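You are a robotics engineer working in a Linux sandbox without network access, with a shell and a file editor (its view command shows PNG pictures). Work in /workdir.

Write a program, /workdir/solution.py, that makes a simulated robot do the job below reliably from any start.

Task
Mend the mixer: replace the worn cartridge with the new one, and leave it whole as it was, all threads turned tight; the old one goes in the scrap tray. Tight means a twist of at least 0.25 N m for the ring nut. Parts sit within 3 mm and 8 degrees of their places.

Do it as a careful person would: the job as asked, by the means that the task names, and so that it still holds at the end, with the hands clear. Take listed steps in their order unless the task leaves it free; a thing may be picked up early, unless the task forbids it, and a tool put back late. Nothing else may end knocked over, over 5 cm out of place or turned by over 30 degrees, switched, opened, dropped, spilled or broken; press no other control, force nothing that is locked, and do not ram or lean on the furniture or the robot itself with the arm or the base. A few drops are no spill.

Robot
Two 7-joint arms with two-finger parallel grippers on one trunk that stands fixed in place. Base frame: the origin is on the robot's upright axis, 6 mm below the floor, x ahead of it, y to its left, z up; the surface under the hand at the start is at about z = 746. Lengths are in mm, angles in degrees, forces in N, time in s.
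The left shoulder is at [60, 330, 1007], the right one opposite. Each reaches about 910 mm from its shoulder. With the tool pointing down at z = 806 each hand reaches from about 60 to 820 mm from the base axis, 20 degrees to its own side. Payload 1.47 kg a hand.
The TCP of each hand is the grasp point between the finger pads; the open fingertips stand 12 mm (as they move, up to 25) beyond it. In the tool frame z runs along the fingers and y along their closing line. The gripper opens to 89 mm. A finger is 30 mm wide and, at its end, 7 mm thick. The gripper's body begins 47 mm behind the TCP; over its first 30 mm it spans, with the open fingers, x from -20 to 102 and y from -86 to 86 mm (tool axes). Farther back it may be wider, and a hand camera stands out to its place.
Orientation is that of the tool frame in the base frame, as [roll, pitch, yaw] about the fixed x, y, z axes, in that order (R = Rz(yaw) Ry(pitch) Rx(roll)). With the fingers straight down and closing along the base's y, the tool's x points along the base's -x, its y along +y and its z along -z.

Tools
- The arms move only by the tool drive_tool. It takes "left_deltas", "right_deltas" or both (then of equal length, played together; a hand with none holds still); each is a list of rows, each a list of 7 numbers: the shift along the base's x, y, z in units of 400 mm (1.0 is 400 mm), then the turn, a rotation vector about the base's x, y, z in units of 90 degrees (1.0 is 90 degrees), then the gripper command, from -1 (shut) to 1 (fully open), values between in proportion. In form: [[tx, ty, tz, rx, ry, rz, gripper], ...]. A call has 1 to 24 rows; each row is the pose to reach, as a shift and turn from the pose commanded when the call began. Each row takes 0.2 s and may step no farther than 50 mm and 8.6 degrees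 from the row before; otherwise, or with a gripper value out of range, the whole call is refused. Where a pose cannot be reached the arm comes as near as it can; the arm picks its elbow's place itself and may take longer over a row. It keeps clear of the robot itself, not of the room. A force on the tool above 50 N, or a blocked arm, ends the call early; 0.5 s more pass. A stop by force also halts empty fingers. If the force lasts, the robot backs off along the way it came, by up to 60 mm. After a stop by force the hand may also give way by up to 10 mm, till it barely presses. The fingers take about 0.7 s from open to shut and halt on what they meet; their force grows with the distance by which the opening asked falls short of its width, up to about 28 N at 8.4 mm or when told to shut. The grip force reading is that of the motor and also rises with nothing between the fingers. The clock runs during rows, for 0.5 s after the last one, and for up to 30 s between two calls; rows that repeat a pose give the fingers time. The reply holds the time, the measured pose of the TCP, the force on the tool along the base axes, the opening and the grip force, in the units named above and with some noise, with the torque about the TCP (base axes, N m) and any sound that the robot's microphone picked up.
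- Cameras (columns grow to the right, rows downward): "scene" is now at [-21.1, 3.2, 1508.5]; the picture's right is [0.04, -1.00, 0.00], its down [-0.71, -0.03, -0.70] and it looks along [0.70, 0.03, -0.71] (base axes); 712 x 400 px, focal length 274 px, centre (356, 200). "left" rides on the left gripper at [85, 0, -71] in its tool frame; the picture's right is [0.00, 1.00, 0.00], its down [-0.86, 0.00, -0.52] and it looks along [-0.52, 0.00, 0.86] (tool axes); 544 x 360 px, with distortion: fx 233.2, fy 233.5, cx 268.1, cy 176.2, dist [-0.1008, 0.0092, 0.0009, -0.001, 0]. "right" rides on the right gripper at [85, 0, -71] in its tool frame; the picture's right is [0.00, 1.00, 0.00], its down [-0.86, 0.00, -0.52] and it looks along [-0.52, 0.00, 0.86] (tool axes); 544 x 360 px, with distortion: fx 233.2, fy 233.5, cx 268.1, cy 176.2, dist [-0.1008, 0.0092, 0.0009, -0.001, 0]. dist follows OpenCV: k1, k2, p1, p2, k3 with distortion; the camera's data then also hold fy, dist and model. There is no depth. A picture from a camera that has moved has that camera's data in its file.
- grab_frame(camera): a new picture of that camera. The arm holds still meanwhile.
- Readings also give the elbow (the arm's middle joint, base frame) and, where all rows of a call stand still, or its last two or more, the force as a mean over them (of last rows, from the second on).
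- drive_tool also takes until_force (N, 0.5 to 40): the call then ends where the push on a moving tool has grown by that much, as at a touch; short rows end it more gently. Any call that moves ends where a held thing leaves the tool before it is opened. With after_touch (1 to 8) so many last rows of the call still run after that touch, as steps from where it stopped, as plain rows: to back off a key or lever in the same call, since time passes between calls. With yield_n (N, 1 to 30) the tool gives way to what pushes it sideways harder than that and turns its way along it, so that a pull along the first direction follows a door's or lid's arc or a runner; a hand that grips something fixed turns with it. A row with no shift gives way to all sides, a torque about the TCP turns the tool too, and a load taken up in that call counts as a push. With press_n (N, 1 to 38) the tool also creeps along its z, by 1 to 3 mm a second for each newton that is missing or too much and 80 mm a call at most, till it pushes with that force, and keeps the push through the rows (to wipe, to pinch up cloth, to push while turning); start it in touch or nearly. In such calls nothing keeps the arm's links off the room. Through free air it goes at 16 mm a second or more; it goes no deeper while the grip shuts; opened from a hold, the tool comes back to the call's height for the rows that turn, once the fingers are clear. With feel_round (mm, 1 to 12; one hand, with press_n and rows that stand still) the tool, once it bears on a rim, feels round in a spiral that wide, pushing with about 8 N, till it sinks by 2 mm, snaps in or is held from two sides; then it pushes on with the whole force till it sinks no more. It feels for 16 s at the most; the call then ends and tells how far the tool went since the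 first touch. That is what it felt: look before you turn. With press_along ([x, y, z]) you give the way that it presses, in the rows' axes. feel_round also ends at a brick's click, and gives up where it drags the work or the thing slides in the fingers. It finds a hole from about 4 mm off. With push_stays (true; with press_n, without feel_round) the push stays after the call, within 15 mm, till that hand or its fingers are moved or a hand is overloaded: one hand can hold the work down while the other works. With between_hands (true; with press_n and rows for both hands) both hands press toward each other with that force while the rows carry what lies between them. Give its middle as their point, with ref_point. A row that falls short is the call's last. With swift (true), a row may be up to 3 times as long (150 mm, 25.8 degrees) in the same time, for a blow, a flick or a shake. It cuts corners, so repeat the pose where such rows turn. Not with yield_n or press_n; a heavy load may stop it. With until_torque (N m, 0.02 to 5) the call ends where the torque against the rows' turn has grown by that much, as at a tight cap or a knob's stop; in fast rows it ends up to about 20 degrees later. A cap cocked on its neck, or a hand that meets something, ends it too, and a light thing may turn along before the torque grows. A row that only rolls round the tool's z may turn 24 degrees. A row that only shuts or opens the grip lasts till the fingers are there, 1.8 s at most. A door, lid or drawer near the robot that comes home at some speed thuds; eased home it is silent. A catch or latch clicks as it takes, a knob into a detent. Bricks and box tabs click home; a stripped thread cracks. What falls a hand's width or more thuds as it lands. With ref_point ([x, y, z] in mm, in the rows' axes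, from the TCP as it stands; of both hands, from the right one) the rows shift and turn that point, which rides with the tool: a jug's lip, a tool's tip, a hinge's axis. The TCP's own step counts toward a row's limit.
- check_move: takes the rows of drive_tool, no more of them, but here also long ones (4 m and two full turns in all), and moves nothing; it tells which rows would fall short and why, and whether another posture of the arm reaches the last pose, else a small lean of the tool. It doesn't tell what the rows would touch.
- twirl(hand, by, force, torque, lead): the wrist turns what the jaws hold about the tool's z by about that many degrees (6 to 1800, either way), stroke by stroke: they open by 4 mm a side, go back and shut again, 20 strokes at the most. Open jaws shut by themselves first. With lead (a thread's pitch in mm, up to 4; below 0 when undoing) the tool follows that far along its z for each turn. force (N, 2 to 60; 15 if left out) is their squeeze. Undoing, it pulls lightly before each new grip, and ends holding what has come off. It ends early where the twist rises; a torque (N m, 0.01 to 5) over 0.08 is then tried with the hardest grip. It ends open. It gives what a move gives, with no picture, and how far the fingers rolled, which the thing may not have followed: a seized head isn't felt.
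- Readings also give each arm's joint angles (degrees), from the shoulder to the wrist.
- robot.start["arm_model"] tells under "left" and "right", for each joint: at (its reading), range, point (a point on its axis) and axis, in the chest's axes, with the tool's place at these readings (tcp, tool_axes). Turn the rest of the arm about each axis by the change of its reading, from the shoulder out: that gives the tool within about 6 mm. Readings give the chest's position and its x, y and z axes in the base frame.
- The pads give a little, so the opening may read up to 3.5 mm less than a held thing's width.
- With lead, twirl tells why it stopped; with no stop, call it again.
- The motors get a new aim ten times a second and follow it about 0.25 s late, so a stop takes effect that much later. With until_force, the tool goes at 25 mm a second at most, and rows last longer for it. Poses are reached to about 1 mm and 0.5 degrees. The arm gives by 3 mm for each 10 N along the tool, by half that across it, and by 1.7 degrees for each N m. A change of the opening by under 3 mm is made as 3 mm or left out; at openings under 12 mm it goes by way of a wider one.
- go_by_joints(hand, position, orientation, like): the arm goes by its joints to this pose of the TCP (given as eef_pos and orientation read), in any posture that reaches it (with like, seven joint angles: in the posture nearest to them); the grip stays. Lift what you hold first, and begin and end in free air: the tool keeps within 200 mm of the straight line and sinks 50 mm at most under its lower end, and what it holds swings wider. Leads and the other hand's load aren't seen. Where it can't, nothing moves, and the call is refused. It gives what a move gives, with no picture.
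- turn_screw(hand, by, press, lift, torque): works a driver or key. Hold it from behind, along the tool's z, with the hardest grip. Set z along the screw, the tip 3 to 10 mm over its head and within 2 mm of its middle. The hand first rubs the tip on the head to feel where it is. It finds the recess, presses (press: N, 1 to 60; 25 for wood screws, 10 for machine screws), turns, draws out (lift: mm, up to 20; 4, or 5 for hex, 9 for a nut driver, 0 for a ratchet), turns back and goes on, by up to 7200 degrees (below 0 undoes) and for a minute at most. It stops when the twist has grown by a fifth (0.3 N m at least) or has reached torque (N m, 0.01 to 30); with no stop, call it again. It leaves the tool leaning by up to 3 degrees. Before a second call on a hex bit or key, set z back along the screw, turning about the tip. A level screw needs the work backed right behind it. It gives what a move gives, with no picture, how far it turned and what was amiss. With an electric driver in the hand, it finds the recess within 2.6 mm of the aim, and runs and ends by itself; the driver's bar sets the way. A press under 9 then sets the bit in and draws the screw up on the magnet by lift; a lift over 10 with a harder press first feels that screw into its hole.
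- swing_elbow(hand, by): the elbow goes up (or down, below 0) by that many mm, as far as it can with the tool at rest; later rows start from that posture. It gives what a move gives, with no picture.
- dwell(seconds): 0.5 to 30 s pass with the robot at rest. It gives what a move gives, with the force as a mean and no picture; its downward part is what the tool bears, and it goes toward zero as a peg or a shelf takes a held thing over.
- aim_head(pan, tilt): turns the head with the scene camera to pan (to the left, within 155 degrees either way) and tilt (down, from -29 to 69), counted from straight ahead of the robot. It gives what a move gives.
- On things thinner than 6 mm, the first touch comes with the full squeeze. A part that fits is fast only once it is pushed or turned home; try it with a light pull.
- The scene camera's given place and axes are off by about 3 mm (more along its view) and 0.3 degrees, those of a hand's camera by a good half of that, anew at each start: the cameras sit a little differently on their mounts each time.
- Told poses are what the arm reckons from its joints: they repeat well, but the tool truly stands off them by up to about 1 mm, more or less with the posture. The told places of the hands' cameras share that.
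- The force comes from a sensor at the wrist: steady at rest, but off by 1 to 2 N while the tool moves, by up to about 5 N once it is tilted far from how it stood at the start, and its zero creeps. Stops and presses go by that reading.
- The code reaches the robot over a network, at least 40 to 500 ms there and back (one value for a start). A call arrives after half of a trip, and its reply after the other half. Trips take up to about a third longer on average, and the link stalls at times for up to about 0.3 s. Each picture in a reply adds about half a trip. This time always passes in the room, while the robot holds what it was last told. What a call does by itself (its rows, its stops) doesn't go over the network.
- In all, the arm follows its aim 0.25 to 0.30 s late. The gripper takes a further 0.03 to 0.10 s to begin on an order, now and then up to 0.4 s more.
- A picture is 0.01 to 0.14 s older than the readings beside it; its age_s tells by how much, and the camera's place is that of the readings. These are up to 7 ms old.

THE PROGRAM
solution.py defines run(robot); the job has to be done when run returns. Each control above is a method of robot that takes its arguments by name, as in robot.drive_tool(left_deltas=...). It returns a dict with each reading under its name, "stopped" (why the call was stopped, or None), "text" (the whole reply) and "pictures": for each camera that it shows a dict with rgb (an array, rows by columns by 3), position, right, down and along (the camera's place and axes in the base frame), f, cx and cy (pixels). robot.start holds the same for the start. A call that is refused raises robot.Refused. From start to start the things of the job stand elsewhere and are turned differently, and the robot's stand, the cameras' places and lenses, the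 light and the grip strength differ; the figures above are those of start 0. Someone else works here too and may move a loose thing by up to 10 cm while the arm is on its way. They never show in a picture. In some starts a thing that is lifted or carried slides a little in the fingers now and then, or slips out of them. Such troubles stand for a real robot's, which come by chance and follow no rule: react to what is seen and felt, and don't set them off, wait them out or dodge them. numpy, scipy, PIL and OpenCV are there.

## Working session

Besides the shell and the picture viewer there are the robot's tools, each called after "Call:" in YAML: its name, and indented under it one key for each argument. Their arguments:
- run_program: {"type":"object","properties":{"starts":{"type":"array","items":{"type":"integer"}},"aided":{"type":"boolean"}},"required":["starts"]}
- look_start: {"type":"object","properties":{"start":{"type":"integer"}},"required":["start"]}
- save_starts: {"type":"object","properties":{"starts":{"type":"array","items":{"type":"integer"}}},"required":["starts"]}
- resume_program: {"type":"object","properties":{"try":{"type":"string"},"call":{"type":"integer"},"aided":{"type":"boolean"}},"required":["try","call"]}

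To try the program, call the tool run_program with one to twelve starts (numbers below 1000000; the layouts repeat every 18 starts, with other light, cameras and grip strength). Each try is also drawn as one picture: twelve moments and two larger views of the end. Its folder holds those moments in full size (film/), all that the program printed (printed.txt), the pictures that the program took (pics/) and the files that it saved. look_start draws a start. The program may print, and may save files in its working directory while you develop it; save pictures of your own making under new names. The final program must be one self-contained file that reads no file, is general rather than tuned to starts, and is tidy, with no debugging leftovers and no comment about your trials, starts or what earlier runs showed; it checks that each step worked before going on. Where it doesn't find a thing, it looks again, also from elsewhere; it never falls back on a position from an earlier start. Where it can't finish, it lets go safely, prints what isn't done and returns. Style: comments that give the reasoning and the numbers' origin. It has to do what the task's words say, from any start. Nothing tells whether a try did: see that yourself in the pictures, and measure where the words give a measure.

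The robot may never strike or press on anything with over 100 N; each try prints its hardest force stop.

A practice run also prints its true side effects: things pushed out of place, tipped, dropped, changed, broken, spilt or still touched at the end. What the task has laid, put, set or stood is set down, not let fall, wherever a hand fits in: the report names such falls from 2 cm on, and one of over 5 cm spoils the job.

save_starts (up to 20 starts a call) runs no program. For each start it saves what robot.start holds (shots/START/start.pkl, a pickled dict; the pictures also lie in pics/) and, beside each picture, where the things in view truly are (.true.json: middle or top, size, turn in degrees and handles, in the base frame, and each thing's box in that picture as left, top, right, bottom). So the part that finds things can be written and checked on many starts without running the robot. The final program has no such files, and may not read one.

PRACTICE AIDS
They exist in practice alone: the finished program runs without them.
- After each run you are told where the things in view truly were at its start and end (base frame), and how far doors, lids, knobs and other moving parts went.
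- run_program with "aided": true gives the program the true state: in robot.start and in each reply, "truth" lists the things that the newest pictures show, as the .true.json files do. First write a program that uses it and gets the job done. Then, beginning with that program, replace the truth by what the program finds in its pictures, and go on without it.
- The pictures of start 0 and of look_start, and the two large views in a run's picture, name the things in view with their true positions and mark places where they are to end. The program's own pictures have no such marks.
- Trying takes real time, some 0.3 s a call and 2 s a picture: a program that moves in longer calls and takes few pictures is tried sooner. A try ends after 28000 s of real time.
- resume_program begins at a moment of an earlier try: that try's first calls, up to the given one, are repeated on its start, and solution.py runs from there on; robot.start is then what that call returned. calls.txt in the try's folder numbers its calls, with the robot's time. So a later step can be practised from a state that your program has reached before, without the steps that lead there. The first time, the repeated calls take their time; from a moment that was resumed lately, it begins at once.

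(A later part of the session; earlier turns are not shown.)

```bash
cd /workdir && cat src/30_things.py src/40_hand.py
```

```text
# ------------------------------------------------------------------------------------------------ things

# Hues as the lowest and the highest (log red/green, log blue/green).
SLATE, BLUE = ((-1, 0.08), (-0.02, 1)), ((-2, 0.3), (-0.12, 2))
YELLOW, BRASS = ((-0.2, -4), (0.6, -0.55)), ((-0.1, -4), (0.7, -0.35))
RED, BROWN, CHROME = ((0.3, -0.25), (3, 0.9)), ((0.05, -0.8), (0.6, -0.05)), ((-0.2, -0.1), (0.1, 0.3))

# The tap's drawing, for a lever hub of 40 mm; all its parts scale together.
SIDES = (-1, 1)
TAP = dict(
    profile=[(0, 3.7), (26, 3.7), (25.6, 40), (24.7, 79.3), (19, 79.3), (19, 95), (0, 95)],
    blocks=[(-53.1, 53.1, 67.3, 0, 3.7, 0), (24, 114, 12.3, 43, 50.2, 11)])
WHOLE_TAP = dict(
    profile=TAP['profile'][:4] + [(24.7, 102), (23.8, 107), (21, 111), (20, 114.5), (20, 131), (17.4, 138.3), (6.6, 138.3),
                                  (6.6, 138.4), (0, 138.4)],
    blocks=TAP['blocks'] + [(19, 76.7, 9.2, 130.5, 133.5, 7.6)])
LEVER = dict(
    profile=[(0, 0), (19.6, 0), (20, 16.7), (17.4, 23.8), (6.6, 23.8), (6.6, 23.9), (0, 23.9)],
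    blocks=[(19, 76.7, 9.2, 16, 19, 7.6)])
DOME = dict(profile=[(22, 0), (24.7, 0), (24.7, 23), (24.2, 27), (21.5, 31), (16, 34.2), (12.2, 34.4), (12.2, 30), (21, 20)])
RING = dict(profile=[(12.5, 0), (15.7, 0), (15.7, 7.8), (12.5, 7.8)])
NUT = dict(profile=[(19, 0), (22, 0), (22, 14.5), (12, 14.5), (12, 12), (19, 12)])
CARTRIDGE = dict(
    profile=[(0, 0), (16.2, 0), (16.2, 7), (16.3, 7), (16.3, 35.6), (11.2, 35.6), (11.2, 52.2), (0, 52.2)],
    blocks=[(-4.1, 4.1, 4.1, 52.2, 69.7, 0), (16, 19, 2.8, 23, 34.3, 0)])
# The tray's rim, outside and inside, without its rounded corners.
TRAY = dict(lines=[((side * x, -38, 27), (side * x, 38, 27)) for side in SIDES for x in (62.5, 59)]
            + [((-52, side * y, 27), (52, side * y, 27)) for side in SIDES for y in (48, 44.5)])


class Thing:
    """Something known by its outline and by the hue of a circle (radius, height) on it."""

    def __init__(self, name, form, hues, circle, headings, scale=1.0):
        self.name, self.hues, self.headings = name, hues, headings
        self.shape = Shape(**form, scale=scale)
        self.circle = self.shape.rim(*np.multiply(circle, scale))[:, :3]
        self.pose = None

    def coloured(self, view):
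        return cv2.inRange(view.hues, *np.float32(self.hues)) > 0

    def rests(self):
        """The ways it can rest on the table, about the origin."""
        heading = 0 if self.pose is None else heading_of(self.pose)
        return [turn((heading + more) * UP) for more in self.headings]

    def guesses(self, view, places):
        """Poses that it may have, judged by one picture."""
        return [pose for pose, match in [self.search(view, places, self.rests())] if match > 0.3]

    def play(self, pose):
        """More ways in which a guess may be off."""
        return []

    def fit(self, pose, views, more=(), reaches=(4, 3, 2, 2, 1.5)):
        """Slides and turns it on the table (and in `more` ways). Gives the pose and how well it matches, 0 to 1."""
        freedoms = [slide(5 * X), slide(5 * Y), *more]
        if len(self.headings) > 1 or 45 < tilt_of(pose) < 135:
            freedoms.append(swing(8 * UP, place_of(pose)))
        pose, match = self.shape.fit(pose, views, freedoms, reaches)
        view = views[-1]
        share = self.coloured(view)[view.index(view.project(moved(pose, self.circle)))].mean()
        return pose, match * min(1.0, 0.4 + 2 * share)

    def search(self, view, places, rests):
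        """The best match in a picture among these places, and how good it is."""
        radius, height = self.circle[0, 0], self.circle[0, 2]
        span = int(2.5 * radius * view.focal[0] / max(view.eye[2] - places[0, 2] - height, 80))
        dense = cv2.blur(np.float32(self.coloured(view) & ~view.bare & (view.cover == 0)), (span, span))
        dense[view.cover > 0] = 0
        places = places[dense[view.index(view.project(places + height * UP))] > 0.25]
        # The outline changes with the angle of view, so it is drawn anew for each tile of places.
        tiles = np.unique(places[:, :2] // (30 + 2 * radius), axis=0, return_inverse=True)[1].ravel()
        guesses = []
        for tile in set(tiles):
            group = places[tiles == tile]
            middle = group.mean(0)
            for rest in rests:
                scores = self.shape.scores(frame(middle) @ rest, view, group - middle)
                guesses.append((scores.max(), frame(group[scores.argmax()]) @ rest))
        guesses.sort(key=lambda guess: -guess[0])
        return max((self.fit(pose, [view]) for _, pose in guesses[:8]), key=lambda found: found[1], default=(None, 0.0))


class Part(Thing):
    """A part of the tap. seat: its foot's height in the tap; width: across the wall that is gripped; band: how far over
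    its foot the pads begin; laid: how far over its seat it may stop when it has slid on freely; lean: how far the tool
    may lean on it at the tap; sides: where the camera may be; pressed_at: the opening at which the tips fit its top."""

    def __init__(self, name, form, hues, circle, scale, fixing, seat, width, band, laid, lean,
                 headings=(0,), sides=range(0, 360, 10), pressed_at=0):
        super().__init__(name, form, hues, circle, headings, scale)
        self.seat, self.width, self.band, self.laid = np.multiply([seat, width, band, laid], scale)
        self.fixing, self.lean, self.sides, self.pressed_at = fixing, lean, sides, pressed_at
        self.radius, self.tall = self.shape.profile.max(0)[0], self.shape.points[:, 2].max()
        self.home = self.grip = None

    def faces(self):
        """Resting on its foot, on its side and on its top."""
        return [np.eye(4), frame((self.band, 0, self.radius)) @ turn(-90 * Y), raised(turn(180 * X), self.tall)]

    def guesses(self, view, places):
        """It may have fallen on another face, or back on the tap."""
        upright, lying, upturned = self.faces()
        finds = [self.search(view, places, [turn(heading * UP) @ lying for heading in range(0, 360, 12)]),
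                 self.search(view, places, [rest @ upturned for rest in self.rests()])]
        if self.pose is not None and apart(self.pose, self.home) < 80:
            finds.append(self.search(view, place_of(self.home) + np.outer(np.arange(45), UP), self.rests()))
        return super().guesses(view, places) + [pose for pose, match in finds if match > 0.3]

    def play(self, pose):
        return [slide(3 * UP), swing(3 * X, place_of(pose)), swing(3 * Y, place_of(pose))]

    def grip_from(self, side, lean):
        """The tool's pose on the part. The more it leans, the nearer the pads' lowest corner comes to the axis."""
        tool, sign = tool_pose((0, 0, 0), 0, lean), math.copysign(1, lean)
        corner = moved(tool, (-15 * sign, 0, tip_reach(self.width)))
        out = sign * np.interp(abs(lean), (5, 30, 65, 90), (-15, -7, 2, 12))
        return turn(side * UP) @ frame((out, 0, self.band) - corner) @ tool

    def grips(self, from_tap, to_tap):
        """The grips allowed, each with a cost. The steep ones stand a fallen part up."""
        leans = [0, 5, -5, 10, -10, 15, -15, 20, -20, 28, -28, 36, 62, 90]
        if from_tap or to_tap:
            leans = [lean for lean in leans if abs(lean) <= (0 if from_tap and self.fixing == 'thread' else self.lean)]
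        grips = [(0, self.grip_from(side, lean)) for side in self.sides for lean in leans]
        if tilt_of(self.pose) > 135 and not to_tap:
            grips = [(cost, self.faces()[2] @ grip) for cost, grip in grips]
        return grips


class Cartridge(Part):
    def __init__(self, name, hues, scale):
        super().__init__(name, CARTRIDGE, hues, (12, 30), scale, 'lug', 59.2, 22.9, 38.3, 33.5, 20, range(0, 90, 15))

    def fit(self, pose, views, more=(), reaches=(4, 3, 2, 2, 1.5)):
        """The square stem matches at each quarter turn; the lug tells which is right."""
        pose, _ = super().fit(pose, views, more, reaches)
        pose = max((pose @ turn(quarter * UP) for quarter in (0, 90, 180, 270)),
                   key=lambda turned: sum(self.shape.scores(turned, view, np.zeros((1, 3)))[0] for view in views))
        return super().fit(pose, views, more, (2, 1.5))

    def grips(self, from_tap, to_tap):
        """On its way into the tap the camera has to see the lug."""
        grips = [(0.2 * abs(heading_of(grip)) * to_tap, grip) for _, grip in super().grips(from_tap, to_tap)]
        return [(cost, grip) for cost, grip in grips if cost < 13]


def make_parts(scale):
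    beside_handle = [side + more for side in (0, 180) for more in (-20, -10, 0, 10, 20)]
    return (Part('lever', LEVER, CHROME, (12, 22), scale, 'snap', 114.5, 40.0, 2.5, 5, 15, range(0, 360, 5), beside_handle),
            Part('dome', DOME, CHROME, (18, 31), scale, 'snap', 79.3, 49.3, 2.5, 5, 15, pressed_at=22),
            Part('stop ring', RING, RED, (14, 6), scale, 'none', 99.3, 31.2, 1.0, 3, 5),
            Part('ring nut', NUT, BRASS, (17, 13), scale, 'thread', 85.0, 44.0, 1.8, 7.5, 10),
            Cartridge('worn cartridge', BROWN, scale), Cartridge('new cartridge', BLUE, scale))


class Table:
    """A map of the table within the arms' reach: where it is bare, and how high things stand on it."""

    CELL, CORNER, CELLS = 3.0, np.array([280.0, -660.0]), (270, 440)

    def __init__(self):
        self.level = 746.0                    # the task's figure, good to about 10 mm till the tap is measured
        self.known = np.zeros(self.CELLS, np.uint8)
        self.things = []

    def places(self, where):
        cells = np.argwhere(where)
        return np.column_stack([self.CORNER + self.CELL * cells, np.full(len(cells), self.level)])

    def index(self, points):
        cells = np.clip(np.rint((points[..., :2] - self.CORNER) / self.CELL).astype(int), 0, np.subtract(self.CELLS, 1))
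        return cells[..., 0], cells[..., 1]

    def distance_from(self, where):
        return self.CELL * cv2.distanceTransform(np.uint8(where == 0), cv2.DIST_L2, 5)

    def chart(self, views):
        """A cell is bare if any view shows it so; the others may have had something in the way."""
        places = self.places(np.ones(self.CELLS))
        bare = np.any([view.bare[view.index(view.project(places))] for view in views], axis=0)
        self.known = cv2.morphologyEx(np.uint8(bare.reshape(self.CELLS)), cv2.MORPH_CLOSE, np.ones((5, 5)))

    def top(self, near=None, within=None):
        """The places where something may stand: bare ones, and those that a thing like the tap can hide."""
        places = self.places(self.distance_from(self.known) < 100)
        return places if near is None else places[norm(places[:, :2] - near[:2, 3], axis=1) < within]

    def enter(self, thing):
        """What a found thing and its shadow cover is no longer unknown."""
        self.things.append(thing)
        hull = cv2.convexHull(np.int32(np.column_stack(self.index(moved(thing.pose, thing.shape.points))[::-1])))
        self.known |= self.distance_from(cv2.fillConvexPoly(np.zeros_like(self.known), hull, 1)) < 12

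    def relief(self, without=()):
        """Heights over the table, 6 mm too wide and too high. What is unknown is taken to rise away from the robot
        as the instruction card does: at 70 degrees, to 270 mm."""
        heights = np.zeros(self.CELLS, np.float32)
        for row in range(1, self.CELLS[0]):
            heights[row] = np.where(self.known[row], 0, np.minimum(heights[row - 1] + 2.75 * self.CELL, 270))
        for thing in self.things:
            if thing.pose is not None and thing not in without:
                points = moved(thing.pose, thing.shape.points)
                np.maximum.at(heights, self.index(points), points[:, 2] - self.level + 6)
        return cv2.dilate(heights, cv2.getStructuringElement(cv2.MORPH_ELLIPSE, (5, 5)))

    def clearance(self, points, relief):
        return (points[:, 2] - self.level - relief[self.index(points)]).min()


# ------------------------------------------------------------------------------------------------ arms

@cache
def gripper_points(opening):
    """Points all over the tool, in its axes: fingertip, finger, knuckle, body, camera and wrist, on both sides."""
    half, tip = opening / 2, tip_reach(opening)
    boxes = [((-15, half, tip - 14), (15, half + 8, tip), 7), ((-15, half, tip - 42), (15, half + 12, tip - 14), 8),
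             ((-18, half, tip - 62), (18, half + 24, tip - 42), 10), ((-24, 0, -77), (24, 54 + 0.75 * half, -45), 13),
             ((20, 0, -100), (106, 28, -44), 13), ((-50, 0, -300), (50, 55, -77), 26)]
    points = np.vstack([list(itertools.product(*(np.linspace(a, b, math.ceil((b - a) / step) + 1) for a, b in zip(low, high))))
                        for low, high, step in boxes])
    return np.vstack([points, points * [1, -1, 1]])


class Hand:
    """One arm: its last readings, its reach, its camera and its moves."""

    # From the arm model: shoulder to wrist at full stretch, then sideways and along the tool to the TCP.
    STRETCH, WRIST_SIDE, WRIST_BACK = 649.0, 76.0, 247.0

    def __init__(self, robot, side):
        self.robot, self.side, self.sign = robot, side, 1 if side == 'left' else -1
        self.shoulder = np.add(robot.start['arm_model'][side]['point'][0], robot.start['chest position'])
        self.rest = tool_pose((330, 400 * self.sign, 1050), 0)
        self.opening, self.load, self.mount, self.told = 89.0, None, None, ''
        self.note(robot.start)
        self.idle_force = self.force
        self.told_mount = inv(self.pose) @ camera_pose(robot.start['pictures'][side])

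    def note(self, reply):
        def read(name):
            return np.array(reply[f'{self.side}_{name}'], float)
        self.pose = frame(read('eef_pos'), Rotation.from_euler('xyz', read('orientation'), degrees=True).as_matrix())
        self.force, self.width, self.joints = read('wrist_force'), float(read('grip_width')), read('joint angles')
        self.stopped = reply['stopped']
        self.told += reply['text']
        if self.load and (self.width < 5 or 'left the tool' in reply['text']):
            self.load.pose = self.pose @ inv(self.load.grip)
            self.load = None
            raise Lost

    def look(self):
        picture = self.robot.grab_frame(camera=self.side)['pictures'][self.side]
        tool = camera_pose(picture) @ inv(self.told_mount)
        if self.mount is None and self.width > 88:
            self.mount = true_mount(View(picture, tool, self.told_mount, self.width))
        return View(picture, tool, self.told_mount if self.mount is None else self.mount, self.width)

    def points(self):
        """The tool and what it carries, in the tool's axes."""
        points = gripper_points(round(self.width if self.load else max(self.width, self.opening)))
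        return np.vstack([points, moved(inv(self.load.grip), self.load.shape.points)]) if self.load else points

    def spare_reach(self, pose):
        """How many mm the arm has left before it is stretched."""
        along = pose[:3, 2]
        flange = place_of(pose) - self.WRIST_BACK * along - self.shoulder
        axial = flange @ along
        return self.STRETCH - math.hypot(axial, norm(flange - axial * along) - self.WRIST_SIDE)

    def within_reach(self, pose):
        """Leans the tool away from the shoulder as far as needed: a stretched elbow may snap through and stick."""
        across = np.cross(place_of(pose) - self.shoulder, UP)
        for _ in range(50):
            if self.spare_reach(pose) < 12:
                pose = turn(across / norm(across), place_of(pose)) @ pose
        return pose

    def roll_at(self, pose):
        """The last joint's angle with the elbow up: zero with the camera's side away from the shoulder."""
        return wrap(heading_of(pose) - bearing(place_of(pose) - self.shoulder))

    def line(self, start, end, step):
        """Rows from start to end, rolling the way that keeps the last joint inside its range."""
        roll = wrap(heading_of(end) - heading_of(start))
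        if abs(roll) > 20:
            sweep = wrap(bearing(place_of(end) - self.shoulder) - bearing(place_of(start) - self.shoulder))
            roll -= 360 * round((self.sign * self.joints[6] + roll - sweep - self.roll_at(end)) / 360)
        tilt, shift = rotvec_of(turn(-roll * UP) @ end @ inv(start)), place_of(end) - place_of(start)
        count = max(1, math.ceil(norm(shift) / step), math.ceil(math.hypot(roll, norm(tilt)) / 7.5))
        return [frame(place_of(start) + share * shift, (turn(share * roll * UP) @ turn(share * tilt) @ start)[:3, :3])
                for share in np.arange(1, count + 1) / count]

    def drive(self, poses, **options):
        """False if the rows were stopped."""
        start = self.pose
        for first in range(0, len(poses), 24):
            chunk = poses[first:first + 24]
            rows = [np.r_[(place_of(pose) - place_of(start)) / 400, rotvec_of(pose @ inv(start)) / 90,
                          self.opening / 44.5 - 1].tolist() for pose in chunk]
            self.note(self.robot.drive_tool(**{f'{self.side}_deltas': rows}, **options))
            if self.stopped:
                return False
            start = chunk[-1]
        return True

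    def go(self, pose, step=20.0):
        return self.drive(self.line(self.pose, pose, step))

    def settle(self, pose, within=0.35):
        """Creeps to a pose in free air. The joints stick by about 0.5 mm, so errors are taken up in part only."""
        for _ in range(5):
            off, askew = place_of(pose) - place_of(self.pose), rotvec_of(pose @ inv(self.pose))
            error = max(norm(off * [1, 1, 0.5]), 0.7 * norm(askew))
            if error < within:
                return
            if error > 2:
                self.go(pose, step=10)
            else:
                self.drive([frame(0.75 * off) @ turn(0.75 * askew, place_of(self.pose)) @ self.pose])

    def open_to(self, opening):
        self.opening = float(np.clip(opening, 0, 89))
        self.drive([self.pose])

    def sink(self, depth, beyond=0.0):
        """Goes down by `depth`, and slowly by `beyond` more, till something is felt. True if it was."""
        slow = raised(self.pose, -max(depth - 4, 0) if beyond else -depth)
        poses = self.line(self.pose, slow, 4) + self.line(slow, raised(self.pose, -depth - beyond), 1.5)
        return not self.drive(poses, until_force=3)

    def strain(self, way, limit, done):
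        """Pulls (way 1) or pushes (-1) along the vertical till done(mm gone, load) or the load passes `limit`.
        The loaded arm sags sideways and would jam the part, so each step also takes out the side force and drift."""
        start, asked = self.pose, np.eye(4)
        for _ in range(45):
            force, gone = self.force - self.idle_force, place_of(self.pose) - place_of(start)
            finished = done(way * gone[2], -way * force[2])
            if finished or -way * force[2] > limit or self.stopped and asked[2, 3]:
                break
            step = frame(at(0.15 * force - 0.4 * gone, 3 * way), turn(0.4 * rotvec_of(start @ inv(self.pose)))[:3, :3])
            asked = frame(place_of(asked) + place_of(step), (step @ asked)[:3, :3])
            self.go(frame(place_of(self.pose) + place_of(step), (step @ self.pose)[:3, :3]), step=1.6)
        if not self.stopped:                                               # take the strain off the arm again
            self.go(frame(place_of(self.pose) - place_of(asked) + gone[2] * UP, (inv(asked) @ self.pose)[:3, :3]), step=6)
        return finished

    def twirl(self, **arguments):
        self.told = ''
        self.note(self.robot.twirl(hand=self.side, **arguments))
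```

```bash
cd /workdir && cat src/50_job.py
```

```text
# ------------------------------------------------------------------------------------------------ the job

Move = collections.namedtuple('Move', 'cost hand grip target')

SEEN = 0.5            # share of an outline on edges from which a thing counts as seen; bare wood gives about 0.1
PITCH = 1.5           # the ring nut's thread


class Bench:
    """Both arms and what they know of the table: looking, finding and getting about."""

    def __init__(self, robot):
        self.robot, self.table = robot, Table()
        self.hands = [Hand(robot, 'right'), Hand(robot, 'left')]
        self.tap = self.tray = self.fitter = None

    def travel(self, hand, goal):
        """Up, across and down to a pose in free air. The other arm gets out of the way first."""
        for other in self.hands:
            if other is not hand and goal is not hand.rest and apart(other.pose, other.rest) > 30:
                self.travel(other, other.rest)
        relief, points = np.maximum(self.table.relief([hand.load]), 75), hand.points()
        poses = hand.line(hand.pose, goal, 15)
        if apart(hand.pose, goal) > 12 or norm(rotvec_of(goal @ inv(hand.pose))) > 12:
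            level = max(pose[2, 3] + 5 - self.table.clearance(moved(pose, points), relief) for pose in [hand.pose] + poses)
            stops = [hand.pose, *(hand.within_reach(raised(end, max(level - end[2, 3], 0))) for end in (hand.pose, goal)), goal]
            poses = [pose for start, end in zip(stops, stops[1:]) for pose in hand.line(start, end, 22 if hand.load else 40) + [end]]
        if not hand.drive(poses + [goal]):
            raise Trouble(f'the {hand.side} arm was stopped on its way: {hand.stopped}')
        if hand.joints[3] < 24 or norm(place_of(hand.pose) - place_of(goal)) > 8:
            hand.note(self.robot.go_by_joints(hand=hand.side, position=place_of(goal).tolist(),
                                              orientation=Rotation.from_matrix(goal[:3, :3]).as_euler('xyz', degrees=True).tolist()))

    def look_down(self, hand, over, height):
        """A picture straight down (the camera is tilted by 31 degrees on the tool) from as near that place as may be."""
        way = at(over, 0) - at(hand.shoulder, 0)
        place = at(hand.shoulder, self.table.level + height) + way * np.clip(norm(way) - 36, 380, 760) / norm(way)
        if not hand.load:
            hand.opening = 89.0
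        self.travel(hand, hand.within_reach(tool_pose(place, bearing(way), 31)))
        return hand.look()

    def survey(self):
        """Charts the table and finds the tap, the tray and the new cartridge; gives the tap's scale."""
        views = []
        for stations in (((520, 330), (740, 300), (660, 60)), ((450, 120), (620, 480), (800, 150))):
            views += [self.look_down(hand, (x, hand.sign * y), 315) for hand in self.hands for x, y in stations]
            self.table.chart(views)
            scale = self.measure_tap(views)
            if scale:
                self.table.chart(views)
                self.table.enter(self.tap)
                return scale, views
        raise Trouble('the tap is not to be seen')

    def measure_tap(self, views):
        """Only the real tap, and none of its drawings on the card, matches in all views at once."""
        def fit(pose, views):
            return whole.fit(pose, views, [slide(10 * UP), grow(0.06, place_of(pose))], (7, 6, 5, 4, 3, 2, 2, 1.5))

        whole = Thing('tap', WHOLE_TAP, SLATE, (48, 4), range(0, 360, 6), scale=1.0)
        for view in reversed(views):
            pose, _ = whole.search(view, self.table.top())
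            if pose is None:
                continue
            pose, match = fit(fit(pose, [view])[0], views + [view])
            if match > 0.6:
                break
        else:
            return None
        self.fitter = hand = min(self.hands, key=lambda hand: apart(pose, frame(hand.shoulder)))
        away = bearing(place_of(pose) - hand.shoulder)
        close = []
        for side in (-120, 120, 0):
            place = moved(standing(moved(pose, 168 * UP), away), -20 * X)
            self.travel(hand, hand.within_reach(tool_pose(place, away + side)))
            close.append(hand.look())
        pose, match = fit(pose, close)
        if match < SEEN:
            return None
        scale = pose[2, 2]
        self.table.level = pose[2, 3]
        self.tap = Thing('tap', TAP, SLATE, (48, 4), (), scale)
        self.tap.pose = standing(place_of(pose), heading_of(pose))
        return scale

    def spot(self, thing, views, within=None):
        """Searches each view, and takes the find that all views bear out best. False if there is none."""
        places = self.table.top(thing.pose, within)
        finds = [(None, 0.0)]
        for view in views:
            for pose in thing.guesses(view, places):
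                finds.append(thing.fit(pose, [other for other in views if other is not view] + [view], thing.play(pose)))
        pose, match = max(finds, key=lambda find: find[1])
        if match > SEEN:
            thing.pose = pose
        return match > SEEN

    def find(self, thing):
        """Looks for a thing that isn't where it was: from two sides of that place, then from farther round it."""
        middle = place_of(self.tap.pose if thing.pose is None else thing.pose)
        for dx, dy, within in ((-30, 0, 170), (-130, 0, 300), (0, 220, 600), (0, -220, 600), (-180, -400, 1200), (-180, 400, 1200)):
            over = np.clip(middle + (dx, dy, 0), (400, -480, 0), (800, 480, 2000))
            hand = min(self.hands, key=lambda hand: norm(hand.shoulder - over) - 250 * (apart(hand.pose, hand.rest) > 30))
            if self.spot(thing, [self.look_down(hand, over + side * 65 * Y, 190) for side in SIDES], within):
                return
        raise Trouble(f'the {thing.name} is not to be found')

    def check(self, thing, view, more=()):
        """Corrects a thing's pose from one picture. False if it is not within 30 mm of where it was thought to be."""
        rests = thing.rests() if tilt_of(thing.pose) < 3 else [frame(axes=thing.pose[:3, :3])]
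        places = self.table.top(thing.pose, 30)
        places[:, 2] = thing.pose[2, 3]
        kept, found = thing.fit(thing.pose, [view]), thing.search(view, places, rests)
        pose, match = found if found[1] > kept[1] + 0.04 else kept
        if match > SEEN:
            thing.pose = thing.fit(pose, [view], more)[0] if more else pose
        return match > SEEN


class Job(Bench):
    """Moves the parts between tap, table and tray."""

    def __init__(self, robot):
        super().__init__(robot)
        self.todo = ['finding the things, and so the whole repair']

    def mend(self):
        scale, views = self.survey()
        lever, dome, ring, nut, worn, new = parts = make_parts(scale)
        for part in parts:
            part.home = raised(self.tap.pose, part.seat)
        for part in (lever, dome, ring, nut, worn):
            part.pose = part.home
            self.table.enter(part)
        self.tray = Thing('scrap tray', TRAY, YELLOW, (35, 15), range(0, 180, 6))
        for thing in (self.tray, new):
            if not self.spot(thing, views):
                self.find(thing)
            self.table.enter(thing)

        steps = [(part, 'table') for part in (lever, dome, ring, nut)] + [(worn, 'tray')]
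        steps += [(part, 'tap') for part in (new, nut, ring, dome, lever)]
        self.todo = [f'{part.name} to the {goal}' for part, goal in steps]
        for part, goal in steps:
            self.bring(part, goal)
            del self.todo[0]

    def bring(self, part, goal):
        for _ in range(14):
            try:
                if self.advance(part, goal):
                    return
            except Lost:
                self.find(part)
                if goal == 'table' and not self.on_tap(part):
                    return
        raise Trouble(f'the {part.name} does not get to the {goal}')

    def advance(self, part, goal):
        """Takes the part to its goal if one grip serves at both ends, and else to a better place on the table.
        True once it is there and has been seen to be."""
        move = self.plan(part, self.targets(part, goal), goal == 'tap')
        direct = move is not None
        move = move or self.detour(part)
        hand = move.hand
        if not (hand.load or (self.take_off if self.on_tap(part) else self.pick_up)(part, hand, move.grip)):
            return False
        if direct and goal == 'tap':
            if self.put_on(part, hand):
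                return True
            if hand.load:
                self.set_down(part, hand, self.detour(part).target)
            return False
        return self.set_down(part, hand, move.target, direct and goal == 'tray') and direct

    # ---- planning

    def on_tap(self, part):
        return apart(part.pose, self.tap.pose) < 20 and part.pose[2, 3] > self.table.level + 40

    def tap_things(self):
        return [self.tap] + [thing for thing in self.table.things if self.on_tap(thing)]

    def hover(self, part):
        """The part's pose just over all that is on the tap."""
        top = max(moved(thing.pose, thing.shape.points)[:, 2].max() for thing in self.tap_things() if thing is not part)
        return raised(part.home, top + 9 - part.home[2, 3])

    def targets(self, part, goal):
        """Poses for the part at its goal, each with a cost."""
        if goal == 'tap':
            return [(0, part.home)]
        if goal == 'table':
            return self.free_places(part, [standing((0, 0, 0), heading_of(part.home))], [self.fitter])
        rest = min(part.faces(), key=lambda face: abs(tilt_of(face) - tilt_of(part.pose)))
        return [(0, raised(self.tray.pose, 3.5) @ turn(heading * UP) @ rest) for heading in range(0, 360, 15)]

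    def free_places(self, part, rests, hands):
        """For each way of resting, the place nearest the tap with room for the fingers, in easy reach of the hands."""
        room = self.table.distance_from(self.table.relief([part]))
        places = self.table.places(room > 35)[::3]
        cost = 0.05 * norm(places - place_of(self.tap.pose), axis=1)
        for hand in hands:
            cost += np.maximum(np.abs(norm((places - hand.shoulder)[:, :2], axis=1) - 490) - 130, 0)
        targets = []
        for rest in rests:
            gaps = room[self.table.index(places[:, None] + moved(rest, part.shape.points[::8]))].min(1)
            costs = cost + np.maximum(60 - gaps, 0) + 0.1 * abs(wrap(heading_of(rest) - heading_of(rests[0])))
            targets.append((costs.min(), frame(places[costs.argmin()]) @ rest))
        return targets

    def detour(self, part):
        """A move to where both hands reach: upright and turned as in the tap if that can be had, else on its side."""
        for face in part.faces():
            rests = [turn((heading_of(part.home) + more) * UP) @ face for more in range(0, 360, 30)]
            move = self.plan(part, self.free_places(part, rests, self.hands))
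            if move:
                return move
        raise Trouble(f'no hand can get at the {part.name}')

    def plan(self, part, targets, to_tap=False):
        """The hand, grip and target that are easiest at both ends; None if there are none."""
        def cost(hand, tool, rise, reliefs):
            lean, roll = math.degrees(math.atan2(tool[2, 0], -tool[2, 2])), abs(hand.roll_at(tool))
            spare = min(hand.spare_reach(tool), hand.spare_reach(raised(tool, rise)))
            if abs(tool[2, 1]) > 0.35 or not -33 < lean < 66 or roll > 165 or spare < 6:
                return math.inf
            near, wide = (self.table.clearance(moved(tool, points), relief) for relief in reliefs)
            return abs(lean) + 0.08 * roll + max(30 - spare, 0) + 20 * (wide < -2) if near > -2 else math.inf

        def reliefs(at_tap):
            relief = self.table.relief([part] + (self.tap_things() if at_tap else []))
            return relief, cv2.dilate(relief, np.ones((7, 7)))

        points = gripper_points(round(part.width + 18))
        holder = next((hand for hand in self.hands if hand.load is part), None)
        from_tap = self.on_tap(part) and not holder
        lift = self.hover(part)[2, 3] - part.home[2, 3]
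        if holder:
            starts = [(0, holder, part.grip)]
        else:
            around = reliefs(from_tap)
            starts = [(more + cost(hand, part.pose @ grip, lift if from_tap else 60, around) + 15 * (hand is not self.fitter), hand, grip)
                      for hand in ([self.fitter] if from_tap or to_tap else self.hands) for more, grip in part.grips(from_tap, to_tap)]
        best, around = Move(math.inf, None, None, None), reliefs(to_tap)
        for first, hand, grip in sorted(starts, key=lambda start: start[0]):
            for more, target in targets:
                if first + more < best.cost:
                    total = first + more + cost(hand, target @ grip, lift if to_tap else 60, around)
                    best = min(best, Move(total, hand, grip, target), key=lambda move: move.cost)
        return best if best.hand else None

    # ---- at the table

    def grasp(self, part, hand):
        """Shuts the fingers; their opening tells whether they have the part by the right wall."""
        hand.idle_force = hand.force
        hand.open_to(0)
        if abs(hand.width - part.width) > 2.5:
            hand.open_to(part.width + 18)
            return False
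        held = inv(hand.pose) @ part.pose                                  # the pads push it to the middle
        part.grip, hand.load = inv(frame(-held[1, 3] * Y) @ held), part
        return True

    def pick_up(self, part, hand, grip):
        """It is looked at from above and again between the fingers, since someone may move it at any time."""
        planned = part.pose
        hand.opening = part.width + 18
        tips = moved(planned @ grip, gripper_points(round(hand.opening)))[:, 2].min()
        rise = moved(planned, part.shape.points)[:, 2].max() + 25 - tips
        self.travel(hand, raised(planned @ grip, rise))
        seen = self.check(part, hand.look())
        if seen and apart(part.pose, planned) < 6 and norm(rotvec_of(part.pose @ inv(planned))) < 10:
            hand.settle(raised(part.pose @ grip, rise), 1.0)
            seen = not hand.sink(rise - 3) and self.check(part, hand.look(), [slide(UP)])
            if seen and apart(part.pose, planned) < 10:
                hand.settle(part.pose @ grip)
                seen = self.grasp(part, hand)
        if not seen:
            self.find(part)
        return hand.load is part

    def regard(self, part, view):
        """Finds how the part sits in the fingers now: it may have slid, tipped or spun between the pads."""
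        pose, (ahead, across, along) = view.tool @ inv(part.grip), view.tool[:3, :3].T
        middle = moved(pose, (part.band + 5) * UP)
        keyed = len(part.headings) > 1
        shifts = np.array([a * ahead + b * along for a in np.arange(-6, 6.1, 1) for b in np.arange(-12, 12.1, 1)])
        guesses = []
        for tip, spin in itertools.product((-10, -5, 0, 5, 10), range(-18, 19, 3) if keyed else [0]):
            turned = turn(tip * across, middle) @ pose @ turn(spin * UP)
            scores = part.shape.scores(turned, view, shifts)
            guesses.append((scores.max(), frame(shifts[scores.argmax()]) @ turned))
        guesses.sort(key=lambda guess: -guess[0])
        few = [slide(ahead), slide(0.3 * across)] + [swing(4 * pose[:3, 2], middle)] * keyed
        kept, match = part.shape.fit(pose, [view], few, (2, 1.5, 1.5))
        slid, better = max((part.shape.fit(guess, [view], few + [slide(2 * along), swing(4 * across, middle)])
                            for _, guess in guesses[:4]), key=lambda found: found[1])
        part.grip = inv(slid if better > match + 0.08 else kept) @ view.tool

    def set_down(self, part, hand, target, in_tray=False):
        """Lowers the part till it bears, lets go and looks that it stands there."""
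        rise = 42 if in_tray else 18
        self.travel(hand, raised(target @ part.grip, rise))
        view = hand.look()
        self.regard(part, view)
        if in_tray and not self.tray_stays(view):
            return False
        hand.settle(raised(target @ part.grip, rise), 1.5)
        touched = hand.sink(rise, 10)
        if in_tray and not self.tray_stays(hand.look()):
            return False
        pose = hand.pose @ inv(part.grip)
        if not touched or pose[2, 3] > target[2, 3] + 6:                   # something else is there
            self.table.known[self.table.index(moved(pose, part.shape.points))] = in_tray
            return False
        part.pose, hand.load = frame(at(place_of(pose), target[2, 3]), target[:3, :3]), None
        hand.open_to(part.width + 18)
        hand.go(raised(hand.pose, 30))
        if not self.check(part, hand.look()):
            self.find(part)
        return not in_tray or apart(part.pose, self.tray.pose) < 35

    def tray_stays(self, view):
        before = self.tray.pose
        if not self.check(self.tray, view):
            self.find(self.tray)
        return apart(self.tray.pose, before) < 12

    # ---- at the tap

    def reach_round(self, part, hand, grip):
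        """Brings the open fingers round a part on the tap. False if they meet something."""
        hand.opening = part.width + 18
        top = max(moved(thing.pose, thing.shape.points)[:, 2].max() for thing in self.tap_things())
        rise = top + 8 - part.pose[2, 3] - part.band
        self.travel(hand, raised(part.pose @ grip, rise))
        hand.settle(raised(part.pose @ grip, rise), 1.0)
        if hand.sink(rise - 2):
            return False
        hand.settle(part.pose @ grip)
        return True

    def take_off(self, part, hand, grip):
        if not (self.reach_round(part, hand, grip) and self.grasp(part, hand)):
            self.find(part)
            return False
        if part.fixing == 'thread' and part.pose[2, 3] < part.home[2, 3] + part.laid:
            self.unscrew(part, hand)
        elif not hand.strain(1, 36, lambda gone, load: gone > 4 and load < 2):
            raise Trouble(f'the {part.name} does not come off')
        hand.go(hand.within_reach(raised(hand.pose, (self.hover(part) @ part.grip)[2, 3] - hand.pose[2, 3])), step=7)
        return True

    def unscrew(self, nut, hand):
        hand.load = None                                                   # the fingers open between strokes
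        for _ in range(4):
            hand.twirl(by=-1440, force=30, lead=-PITCH)
            if 'come off' in hand.told:
                hand.opening, hand.load = 0.0, nut
                return
        raise Trouble('the ring nut does not come off')

    def put_on(self, part, hand):
        """Slides the part on, feeling round for the opening if it bears on a rim, and makes it fast."""
        def gap():
            return (hand.pose @ inv(part.grip))[2, 3] - part.home[2, 3]

        hover = self.hover(part)
        for _ in range(3):
            self.travel(hand, hand.within_reach(hover @ part.grip))
            self.regard(part, hand.look())
            if hand.spare_reach(hover @ part.grip) < 6:
                return False
            hand.settle(hover @ part.grip)
            hand.idle_force, hand.told = hand.force, ''
            hand.sink(gap() - part.laid, part.laid + 4)
            if gap() > part.laid:
                hand.drive([hand.pose] * 4, press_n=6, feel_round=3, press_along=[0, 0, -1])
                hand.sink(gap() - part.laid, part.laid + 4)
            if gap() < part.laid and (part.fixing != 'lug' or self.push_in(part, hand, gap)):
                break
            hand.strain(1, 25, lambda gone, load: gone > 4 and load < 2)
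        else:
            return False
        part.pose, hand.load = raised(part.home, max(gap(), 0)), None
        hand.open_to(part.width + 14)
        if part.fixing == 'thread':
            self.tighten(part, hand)
        if part.fixing == 'snap':
            self.press_home(part, hand)
        part.pose = part.home
        hand.look()
        return True

    def push_in(self, cartridge, hand, gap):
        """Pushes against the seal's drag. If the lug stands on the collar (12 mm short), twists it into its slot."""
        hand.strain(-1, 15, lambda gone, load: False)
        for twist in (7, -14, 24, -34):
            if gap() < 6:
                break
            end = turn(twist * UP, place_of(cartridge.home)) @ hand.pose
            hand.drive([turn(share * twist * UP, place_of(cartridge.home)) @ hand.pose for share in np.linspace(0, 1, 24)],
                       press_n=9, press_along=[0, 0, -1])
        return gap() < 2.5

    def tighten(self, nut, hand):
        """0.38 N m lies well over the 0.25 asked for and under the 0.45 at which the pads slip on the nut."""
        hand.settle(raised(nut.pose, -1.5) @ nut.grip_from(heading_of(inv(nut.pose) @ hand.pose), 0))
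        for torque in (0.38, 0.38, 0.33, 0.29):
            hand.twirl(by=1440, force=20, lead=PITCH, torque=torque)
            if 'torque asked for' in hand.told:
                hand.opening = hand.width
                return
        raise Trouble('the ring nut does not come tight')

    def press_home(self, part, hand):
        """The pads would slide on its wall at 22 N, so the fingertips press on its top till it snaps."""
        hand.go(hand.within_reach(raised(hand.pose, part.tall + 6)))
        hand.open_to(part.pressed_at)
        tool = tool_pose(place_of(part.pose), heading_of(hand.pose), 3)
        hand.settle(raised(tool, part.tall + 5) @ frame(-tip_reach(part.pressed_at) * UP), 0.8)
        hand.idle_force = hand.force
        hand.sink(0, 15)
        if not hand.strain(-1, 38, lambda gone, load: 'snap' in hand.told):
            raise Trouble(f'the {part.name} does not snap on')

    def withdraw(self):
        """Sets down what is still held and takes both hands away."""
        for hand in self.hands:
            with contextlib.suppress(Trouble, Lost, self.robot.Refused):
                if hand.load:
                    self.set_down(hand.load, hand, self.detour(hand.load).target)
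            with contextlib.suppress(Trouble, self.robot.Refused):
                hand.load = None
                hand.open_to(max(hand.opening, hand.width + 15))
                self.travel(hand, hand.rest)


def run(robot):
    job = Job(robot)
    try:
        job.mend()
    except (Trouble, robot.Refused) as trouble:
        print(f'Stopped: {trouble}. Not done: {"; ".join(job.todo)}.')
    job.withdraw()
```

```bash
cd /workdir && cat dev/hooks.py dev/lib.py dev/build.sh dev/keep.sh
```

```text
# ================= dev hooks (logging only)
import json, time, functools, traceback
np.set_printoptions(suppress=True, precision=1, linewidth=200)
_LOG, _TRUTH, _S = [], {}, dict(t=0, n=0, stack=[], job=None, pic=0)
_F = open('log.txt', 'w')
_NAMES = {'lever': 'tap lever', 'dome': 'dome cover', 'stop ring': 'hot stop ring'}
def log(*a):
    print('%4.0f c%3d p%2d' % (_S['t'], _S['n'], len(_LOG) - 1), ' ' * len(_S['stack']), *a, file=_F, flush=True)
def _ps(P):
    return 'None' if P is None else '%s h%.1f t%.1f' % (place_of(P), heading_of(P), tilt_of(P))
def _err(thing, P):
    t = _TRUTH.get(_NAMES.get(thing.name, thing.name))
    if not t or P is None: return ''
    pts = thing.shape.points; c = moved(P, (pts.min(0) + pts.max(0)) / 2 + (0.7 * UP if thing.name == 'lever' else 0))
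    return 'ERR %s yaw %.1f truetilt %s' % (c - t['centre'], wrap(heading_of(P) - t['yaw'] + 90), t.get('tilt'))
def _wrap(cls, name, after=None):
    f = getattr(cls, name)
    @functools.wraps(f)
    def g(self, *a, **k):
        _S['stack'].append(name + ''.join(' ' + x.name for x in a if isinstance(x, Thing))); t0 = time.process_time()
        if isinstance(self, Bench): _S['job'] = self
        try:
            r = f(self, *a, **k)
        except Exception as e:
            log(_S['stack'].pop(), 'RAISED', repr(e)); raise
        dt = time.process_time() - t0
        tag = _S['stack'].pop()
        log(tag, after(self, r, *a, **k) if after else r, '(%.0fs cpu)' % dt if dt > 4 else '')
        return r
    setattr(cls, name, g)
_note, _look = Hand.note, Hand.look
def _n(self, reply):
    _S['t'] = reply['t']; _S['n'] += 1 if 'arm_model' not in reply else 0
    extra = [l for l in reply['text'].split('\n') if l and not l.startswith(('left_', 'right_', 'chest', 'head', 't:'))]
    extra = [l for l in extra if 'as much as was asked' not in l]
    if extra and _S['n']: log('  said:', ' | '.join(extra)[:170])
    _note(self, reply)
    if self.joints[3] < 27: log('  ELBOW', self.joints, self.spare_reach(self.pose).round(1))
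Hand.note = _n
class _Spy:
    def __init__(self, robot): self.robot = robot
    def __getattr__(self, k): return getattr(self.robot, k)
    def grab_frame(self, **k):
        r = self.robot.grab_frame(**k); _S['n'] += 1; _S['truth'] = r.pop('truth', [])
        _TRUTH.clear(); _TRUTH.update({t['name']: t for t in _S['truth']})
        return r
def _l(self):
    v = _look(self); j = _S['job']
    _LOG.append(dict(tag='/'.join(_S['stack'][2:] or _S['stack']), side=self.side, place=place_of(self.pose).tolist(), axes=self.pose[:3, :3].tolist(), width=self.width, truth=_S['truth'], call=_S['n'],
                     load=self.load and self.load.name, grip=self.load and self.load.grip.tolist(), level=j.table.level, scale=_S.get('scale'),
                     poses={t.name: t.pose.tolist() for t in j.table.things if t.pose is not None}))
    return v
Hand.look = _l
def _mv(self, r, part, *a, **k):
    if not r: return None
    g = r.grip
    return '%s cost %.0f side %.0f lean %.0f -> %s' % (r.hand.side, r.cost, heading_of(g), math.degrees(math.atan2(g[2, 0], -g[2, 2])), _ps(r.target))
def _tap(self, r, *a):
    _S['scale'] = r
    return '%s %s true %s' % (r, self.tap and _ps(self.tap.pose), _TRUTH.get('dome cover', {}).get('centre'))
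def _gap(self):
    return ' gap %.1f' % ((self.pose @ inv(self.load.grip))[2, 3] - (self.load.home[2, 3] if apart(self.pose, self.load.home) < 30 else _S['job'].table.level)) if self.load else ''
_reg = Job.regard
def _r(self, part, view):
    _S['old'] = part.grip
    return _reg(self, part, view)
Job.regard = _r
_wrap(Bench, 'survey', lambda *a: ''); _wrap(Bench, 'measure_tap', _tap)
for _k in ('spot', 'find', 'check'): _wrap(Bench, _k, lambda s, r, t, *a: '%s m%.2f %s %s' % (r, _S.get('match', 0), _ps(t.pose), _err(t, t.pose)))
_tf = Thing.fit
def _f(self, *a, **k):
    r = _tf(self, *a, **k); _S['fits'] = (_S.get('fits', []) + [r])[-60:]
    return r
Thing.fit = _f
def _setp(self, p):
    self._p = p
    for q, m in _S.get('fits', []):
        if q is p: _S['match'] = m
Thing.pose = property(lambda self: self._p, _setp)
_wrap(Job, 'plan', _mv)
_wrap(Job, 'regard', lambda s, r, p, v: '%s d%s rot%s %s' % (r, place_of(inv(p.grip)) - place_of(inv(_S['old'])), rotvec_of(inv(p.grip) @ _S['old']), _err(p, v.tool @ inv(p.grip))))
_wrap(Job, 'grasp', lambda s, r, p, h: '%s dw %.1f' % (r, h.width - p.width))
for _k in 'bring advance pick_up set_down take_off unscrew put_on push_in tighten press_home seated'.split():
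    if hasattr(Job, _k): _wrap(Job, _k)
_wrap(Hand, 'sink', lambda s, r, *a: '%s%s' % (r, _gap(s)))
_st = Hand.strain
def _s(self, way, limit, done):
    _S['tr'] = []
    def d(g, l):
        _S['tr'].append((g, l, norm((self.force - self.idle_force)[:2]))); return done(g, l)
    return _st(self, way, limit, d)
Hand.strain = _s
_wrap(Hand, 'strain', lambda s, r, w, *a: '%+d %s n%d gone %.1f peak %.1f side %.1f%s' % (w, r, len(_S['tr']), _S['tr'][-1][0], *np.max(_S['tr'], 0)[1:], _gap(s)))
_run = run
def run(robot):
    try:
        _run(_Spy(robot))
    except Exception:
        log(traceback.format_exc()); raise
    finally:
        log('END cpu %.0f' % time.process_time())
        json.dump(_LOG, open('log.json', 'w'))
import sys, os, glob, json, pickle
sys.path.insert(0, os.path.dirname(__file__))
from data import entries, pick
from geo import load
ROOT = os.path.dirname(os.path.dirname(os.path.abspath(__file__)))
for f in sorted(glob.glob(ROOT + '/src/*.py')):
    exec(compile(open(f).read(), f, 'exec'))
np.set_printoptions(suppress=True, precision=2, linewidth=200)
_A = np.array([[0, -0.8561, -0.5168], [1, 0, 0], [0, -0.5168, 0.8561]])
TOLD = {'left': frame([84.79, -0.03, -71.78], _A), 'right': frame([84.9, 1.28, -68.76], _A)}
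def rawview(e, mount=None):
    p = load(e['file']); t = TOLD[e['side']]
    return View(p, camera_pose(p) @ inv(t), t if mount is None else mount, e['width'])
def truth(L):
    k = {}
    for e in L:
        for t in e['truth']: k[t['name']] = t
    return k
def draw(view, items, box=None, sc=4, gam=0.7, pad=12, label=''):
    P = [view.project(s.outline(p, view)[0]) for s, p in items]
    if box is None:
        A = np.vstack(P); c = (A.min(0) + A.max(0)) / 2; h = (A.max(0) - A.min(0)).max() / 2 + pad
        box = (c[0] - h, c[1] - h, c[0] + h, c[1] + h); sc = sc * 100 / (2 * h)
    M = np.array([[sc, 0, -sc * box[0]], [0, sc, -sc * box[1]]], float)
    im = cv2.warpAffine((255 * (view.rgb[..., ::-1] / 255.) ** gam).astype(np.uint8), M, (round(sc * (box[2] - box[0])), round(sc * (box[3] - box[1]))), flags=cv2.INTER_CUBIC)
    for Q, col in zip(P, ((0, 255, 0), (255, 0, 255), (255, 255, 0), (0, 0, 255)) * 3):
        for q in Q: cv2.circle(im, tuple(int(round(v)) for v in (q - box[:2]) * sc), 1, col, -1)
    cv2.putText(im, label, (3, 12), 0, 0.45, (0, 255, 255), 1)
    return im
def sheet(ims, cols, out='pics/m.png'):
    h = max(i.shape[0] for i in ims); w = max(i.shape[1] for i in ims)
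    M = np.zeros((-(-len(ims) // cols) * h, cols * w, 3), np.uint8)
    for k, i in enumerate(ims): M[k // cols * h:k // cols * h + i.shape[0], k % cols * w:k % cols * w + i.shape[1]] = i if i.ndim == 3 else i[..., None]
    cv2.imwrite(os.path.join(ROOT, out), M)
SURV = sorted(glob.glob(ROOT + '/data/02[23]_*'))
def session(d):
    L = entries(d); M = {}
    for e in L:
        if e['side'] not in M and e['width'] > 88: M[e['side']] = true_mount(rawview(e))
    for e in L: e['mount'] = M[e['side']]
    return L
def view(e): return rawview(e, e['mount'])
def tune(mk, p, obs, names, span=1.5, step=0.1, only=None):
    """obs: (view, pose) ; coordinate scan on the model's numbers"""
    for k in only or names:
        ds = np.arange(-span, span + 1e-6, step); sc = []
        for d in ds:
            q = dict(p); q[k] += d; S = mk(q); t = 0; n = 0
            for v, P in obs:
                pts, nn = S.outline(P, v)
                if len(pts): t += np.sqrt(v.steepness(v.project(pts)[:, None], nn)).sum(); n += len(pts)
            sc.append(t / n)
        sc = np.convolve(np.pad(sc, 1, 'edge'), [.25, .5, .25], 'valid')
        p[k] = round(p[k] + ds[np.argmax(sc)], 2)
    return p
cd /workdir
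if [ "$1" = final ]; then cat src/*.py > solution.py; else cat src/*.py dev/hooks.py $@ > solution.py; fi
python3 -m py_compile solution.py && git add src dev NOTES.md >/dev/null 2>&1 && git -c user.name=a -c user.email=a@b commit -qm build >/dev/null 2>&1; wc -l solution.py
for d in "$@"; do n=data/$(basename $d); mkdir -p $n; cp -r $d/pics $d/log.* $n/; done
```

```bash
cd /workdir && sed -i 's/pose, _ = whole.search(view, self.table.top())/pose, _ = whole.search(view, self.table.top(), whole.rests())/' src/50_job.py && cat > dev/build.sh <<'E'
cd /workdir
if [ "$1" = final ]; then cat src/*.py > solution.py; else cat src/*.py dev/hooks.py $@ > solution.py; fi
python3 -m py_compile solution.py && mkdir -p old/builds && cat src/*.py > old/builds/$(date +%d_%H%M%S).py; wc -l solution.py
E
sh dev/build.sh; ls runs | tail -5; df -h . | tail -1
```

```text
1232 solution.py
024_start128
024_start133
024_start134
024_start141
025_start144
/dev/vda        252G  1.9G   80G   3% /
```

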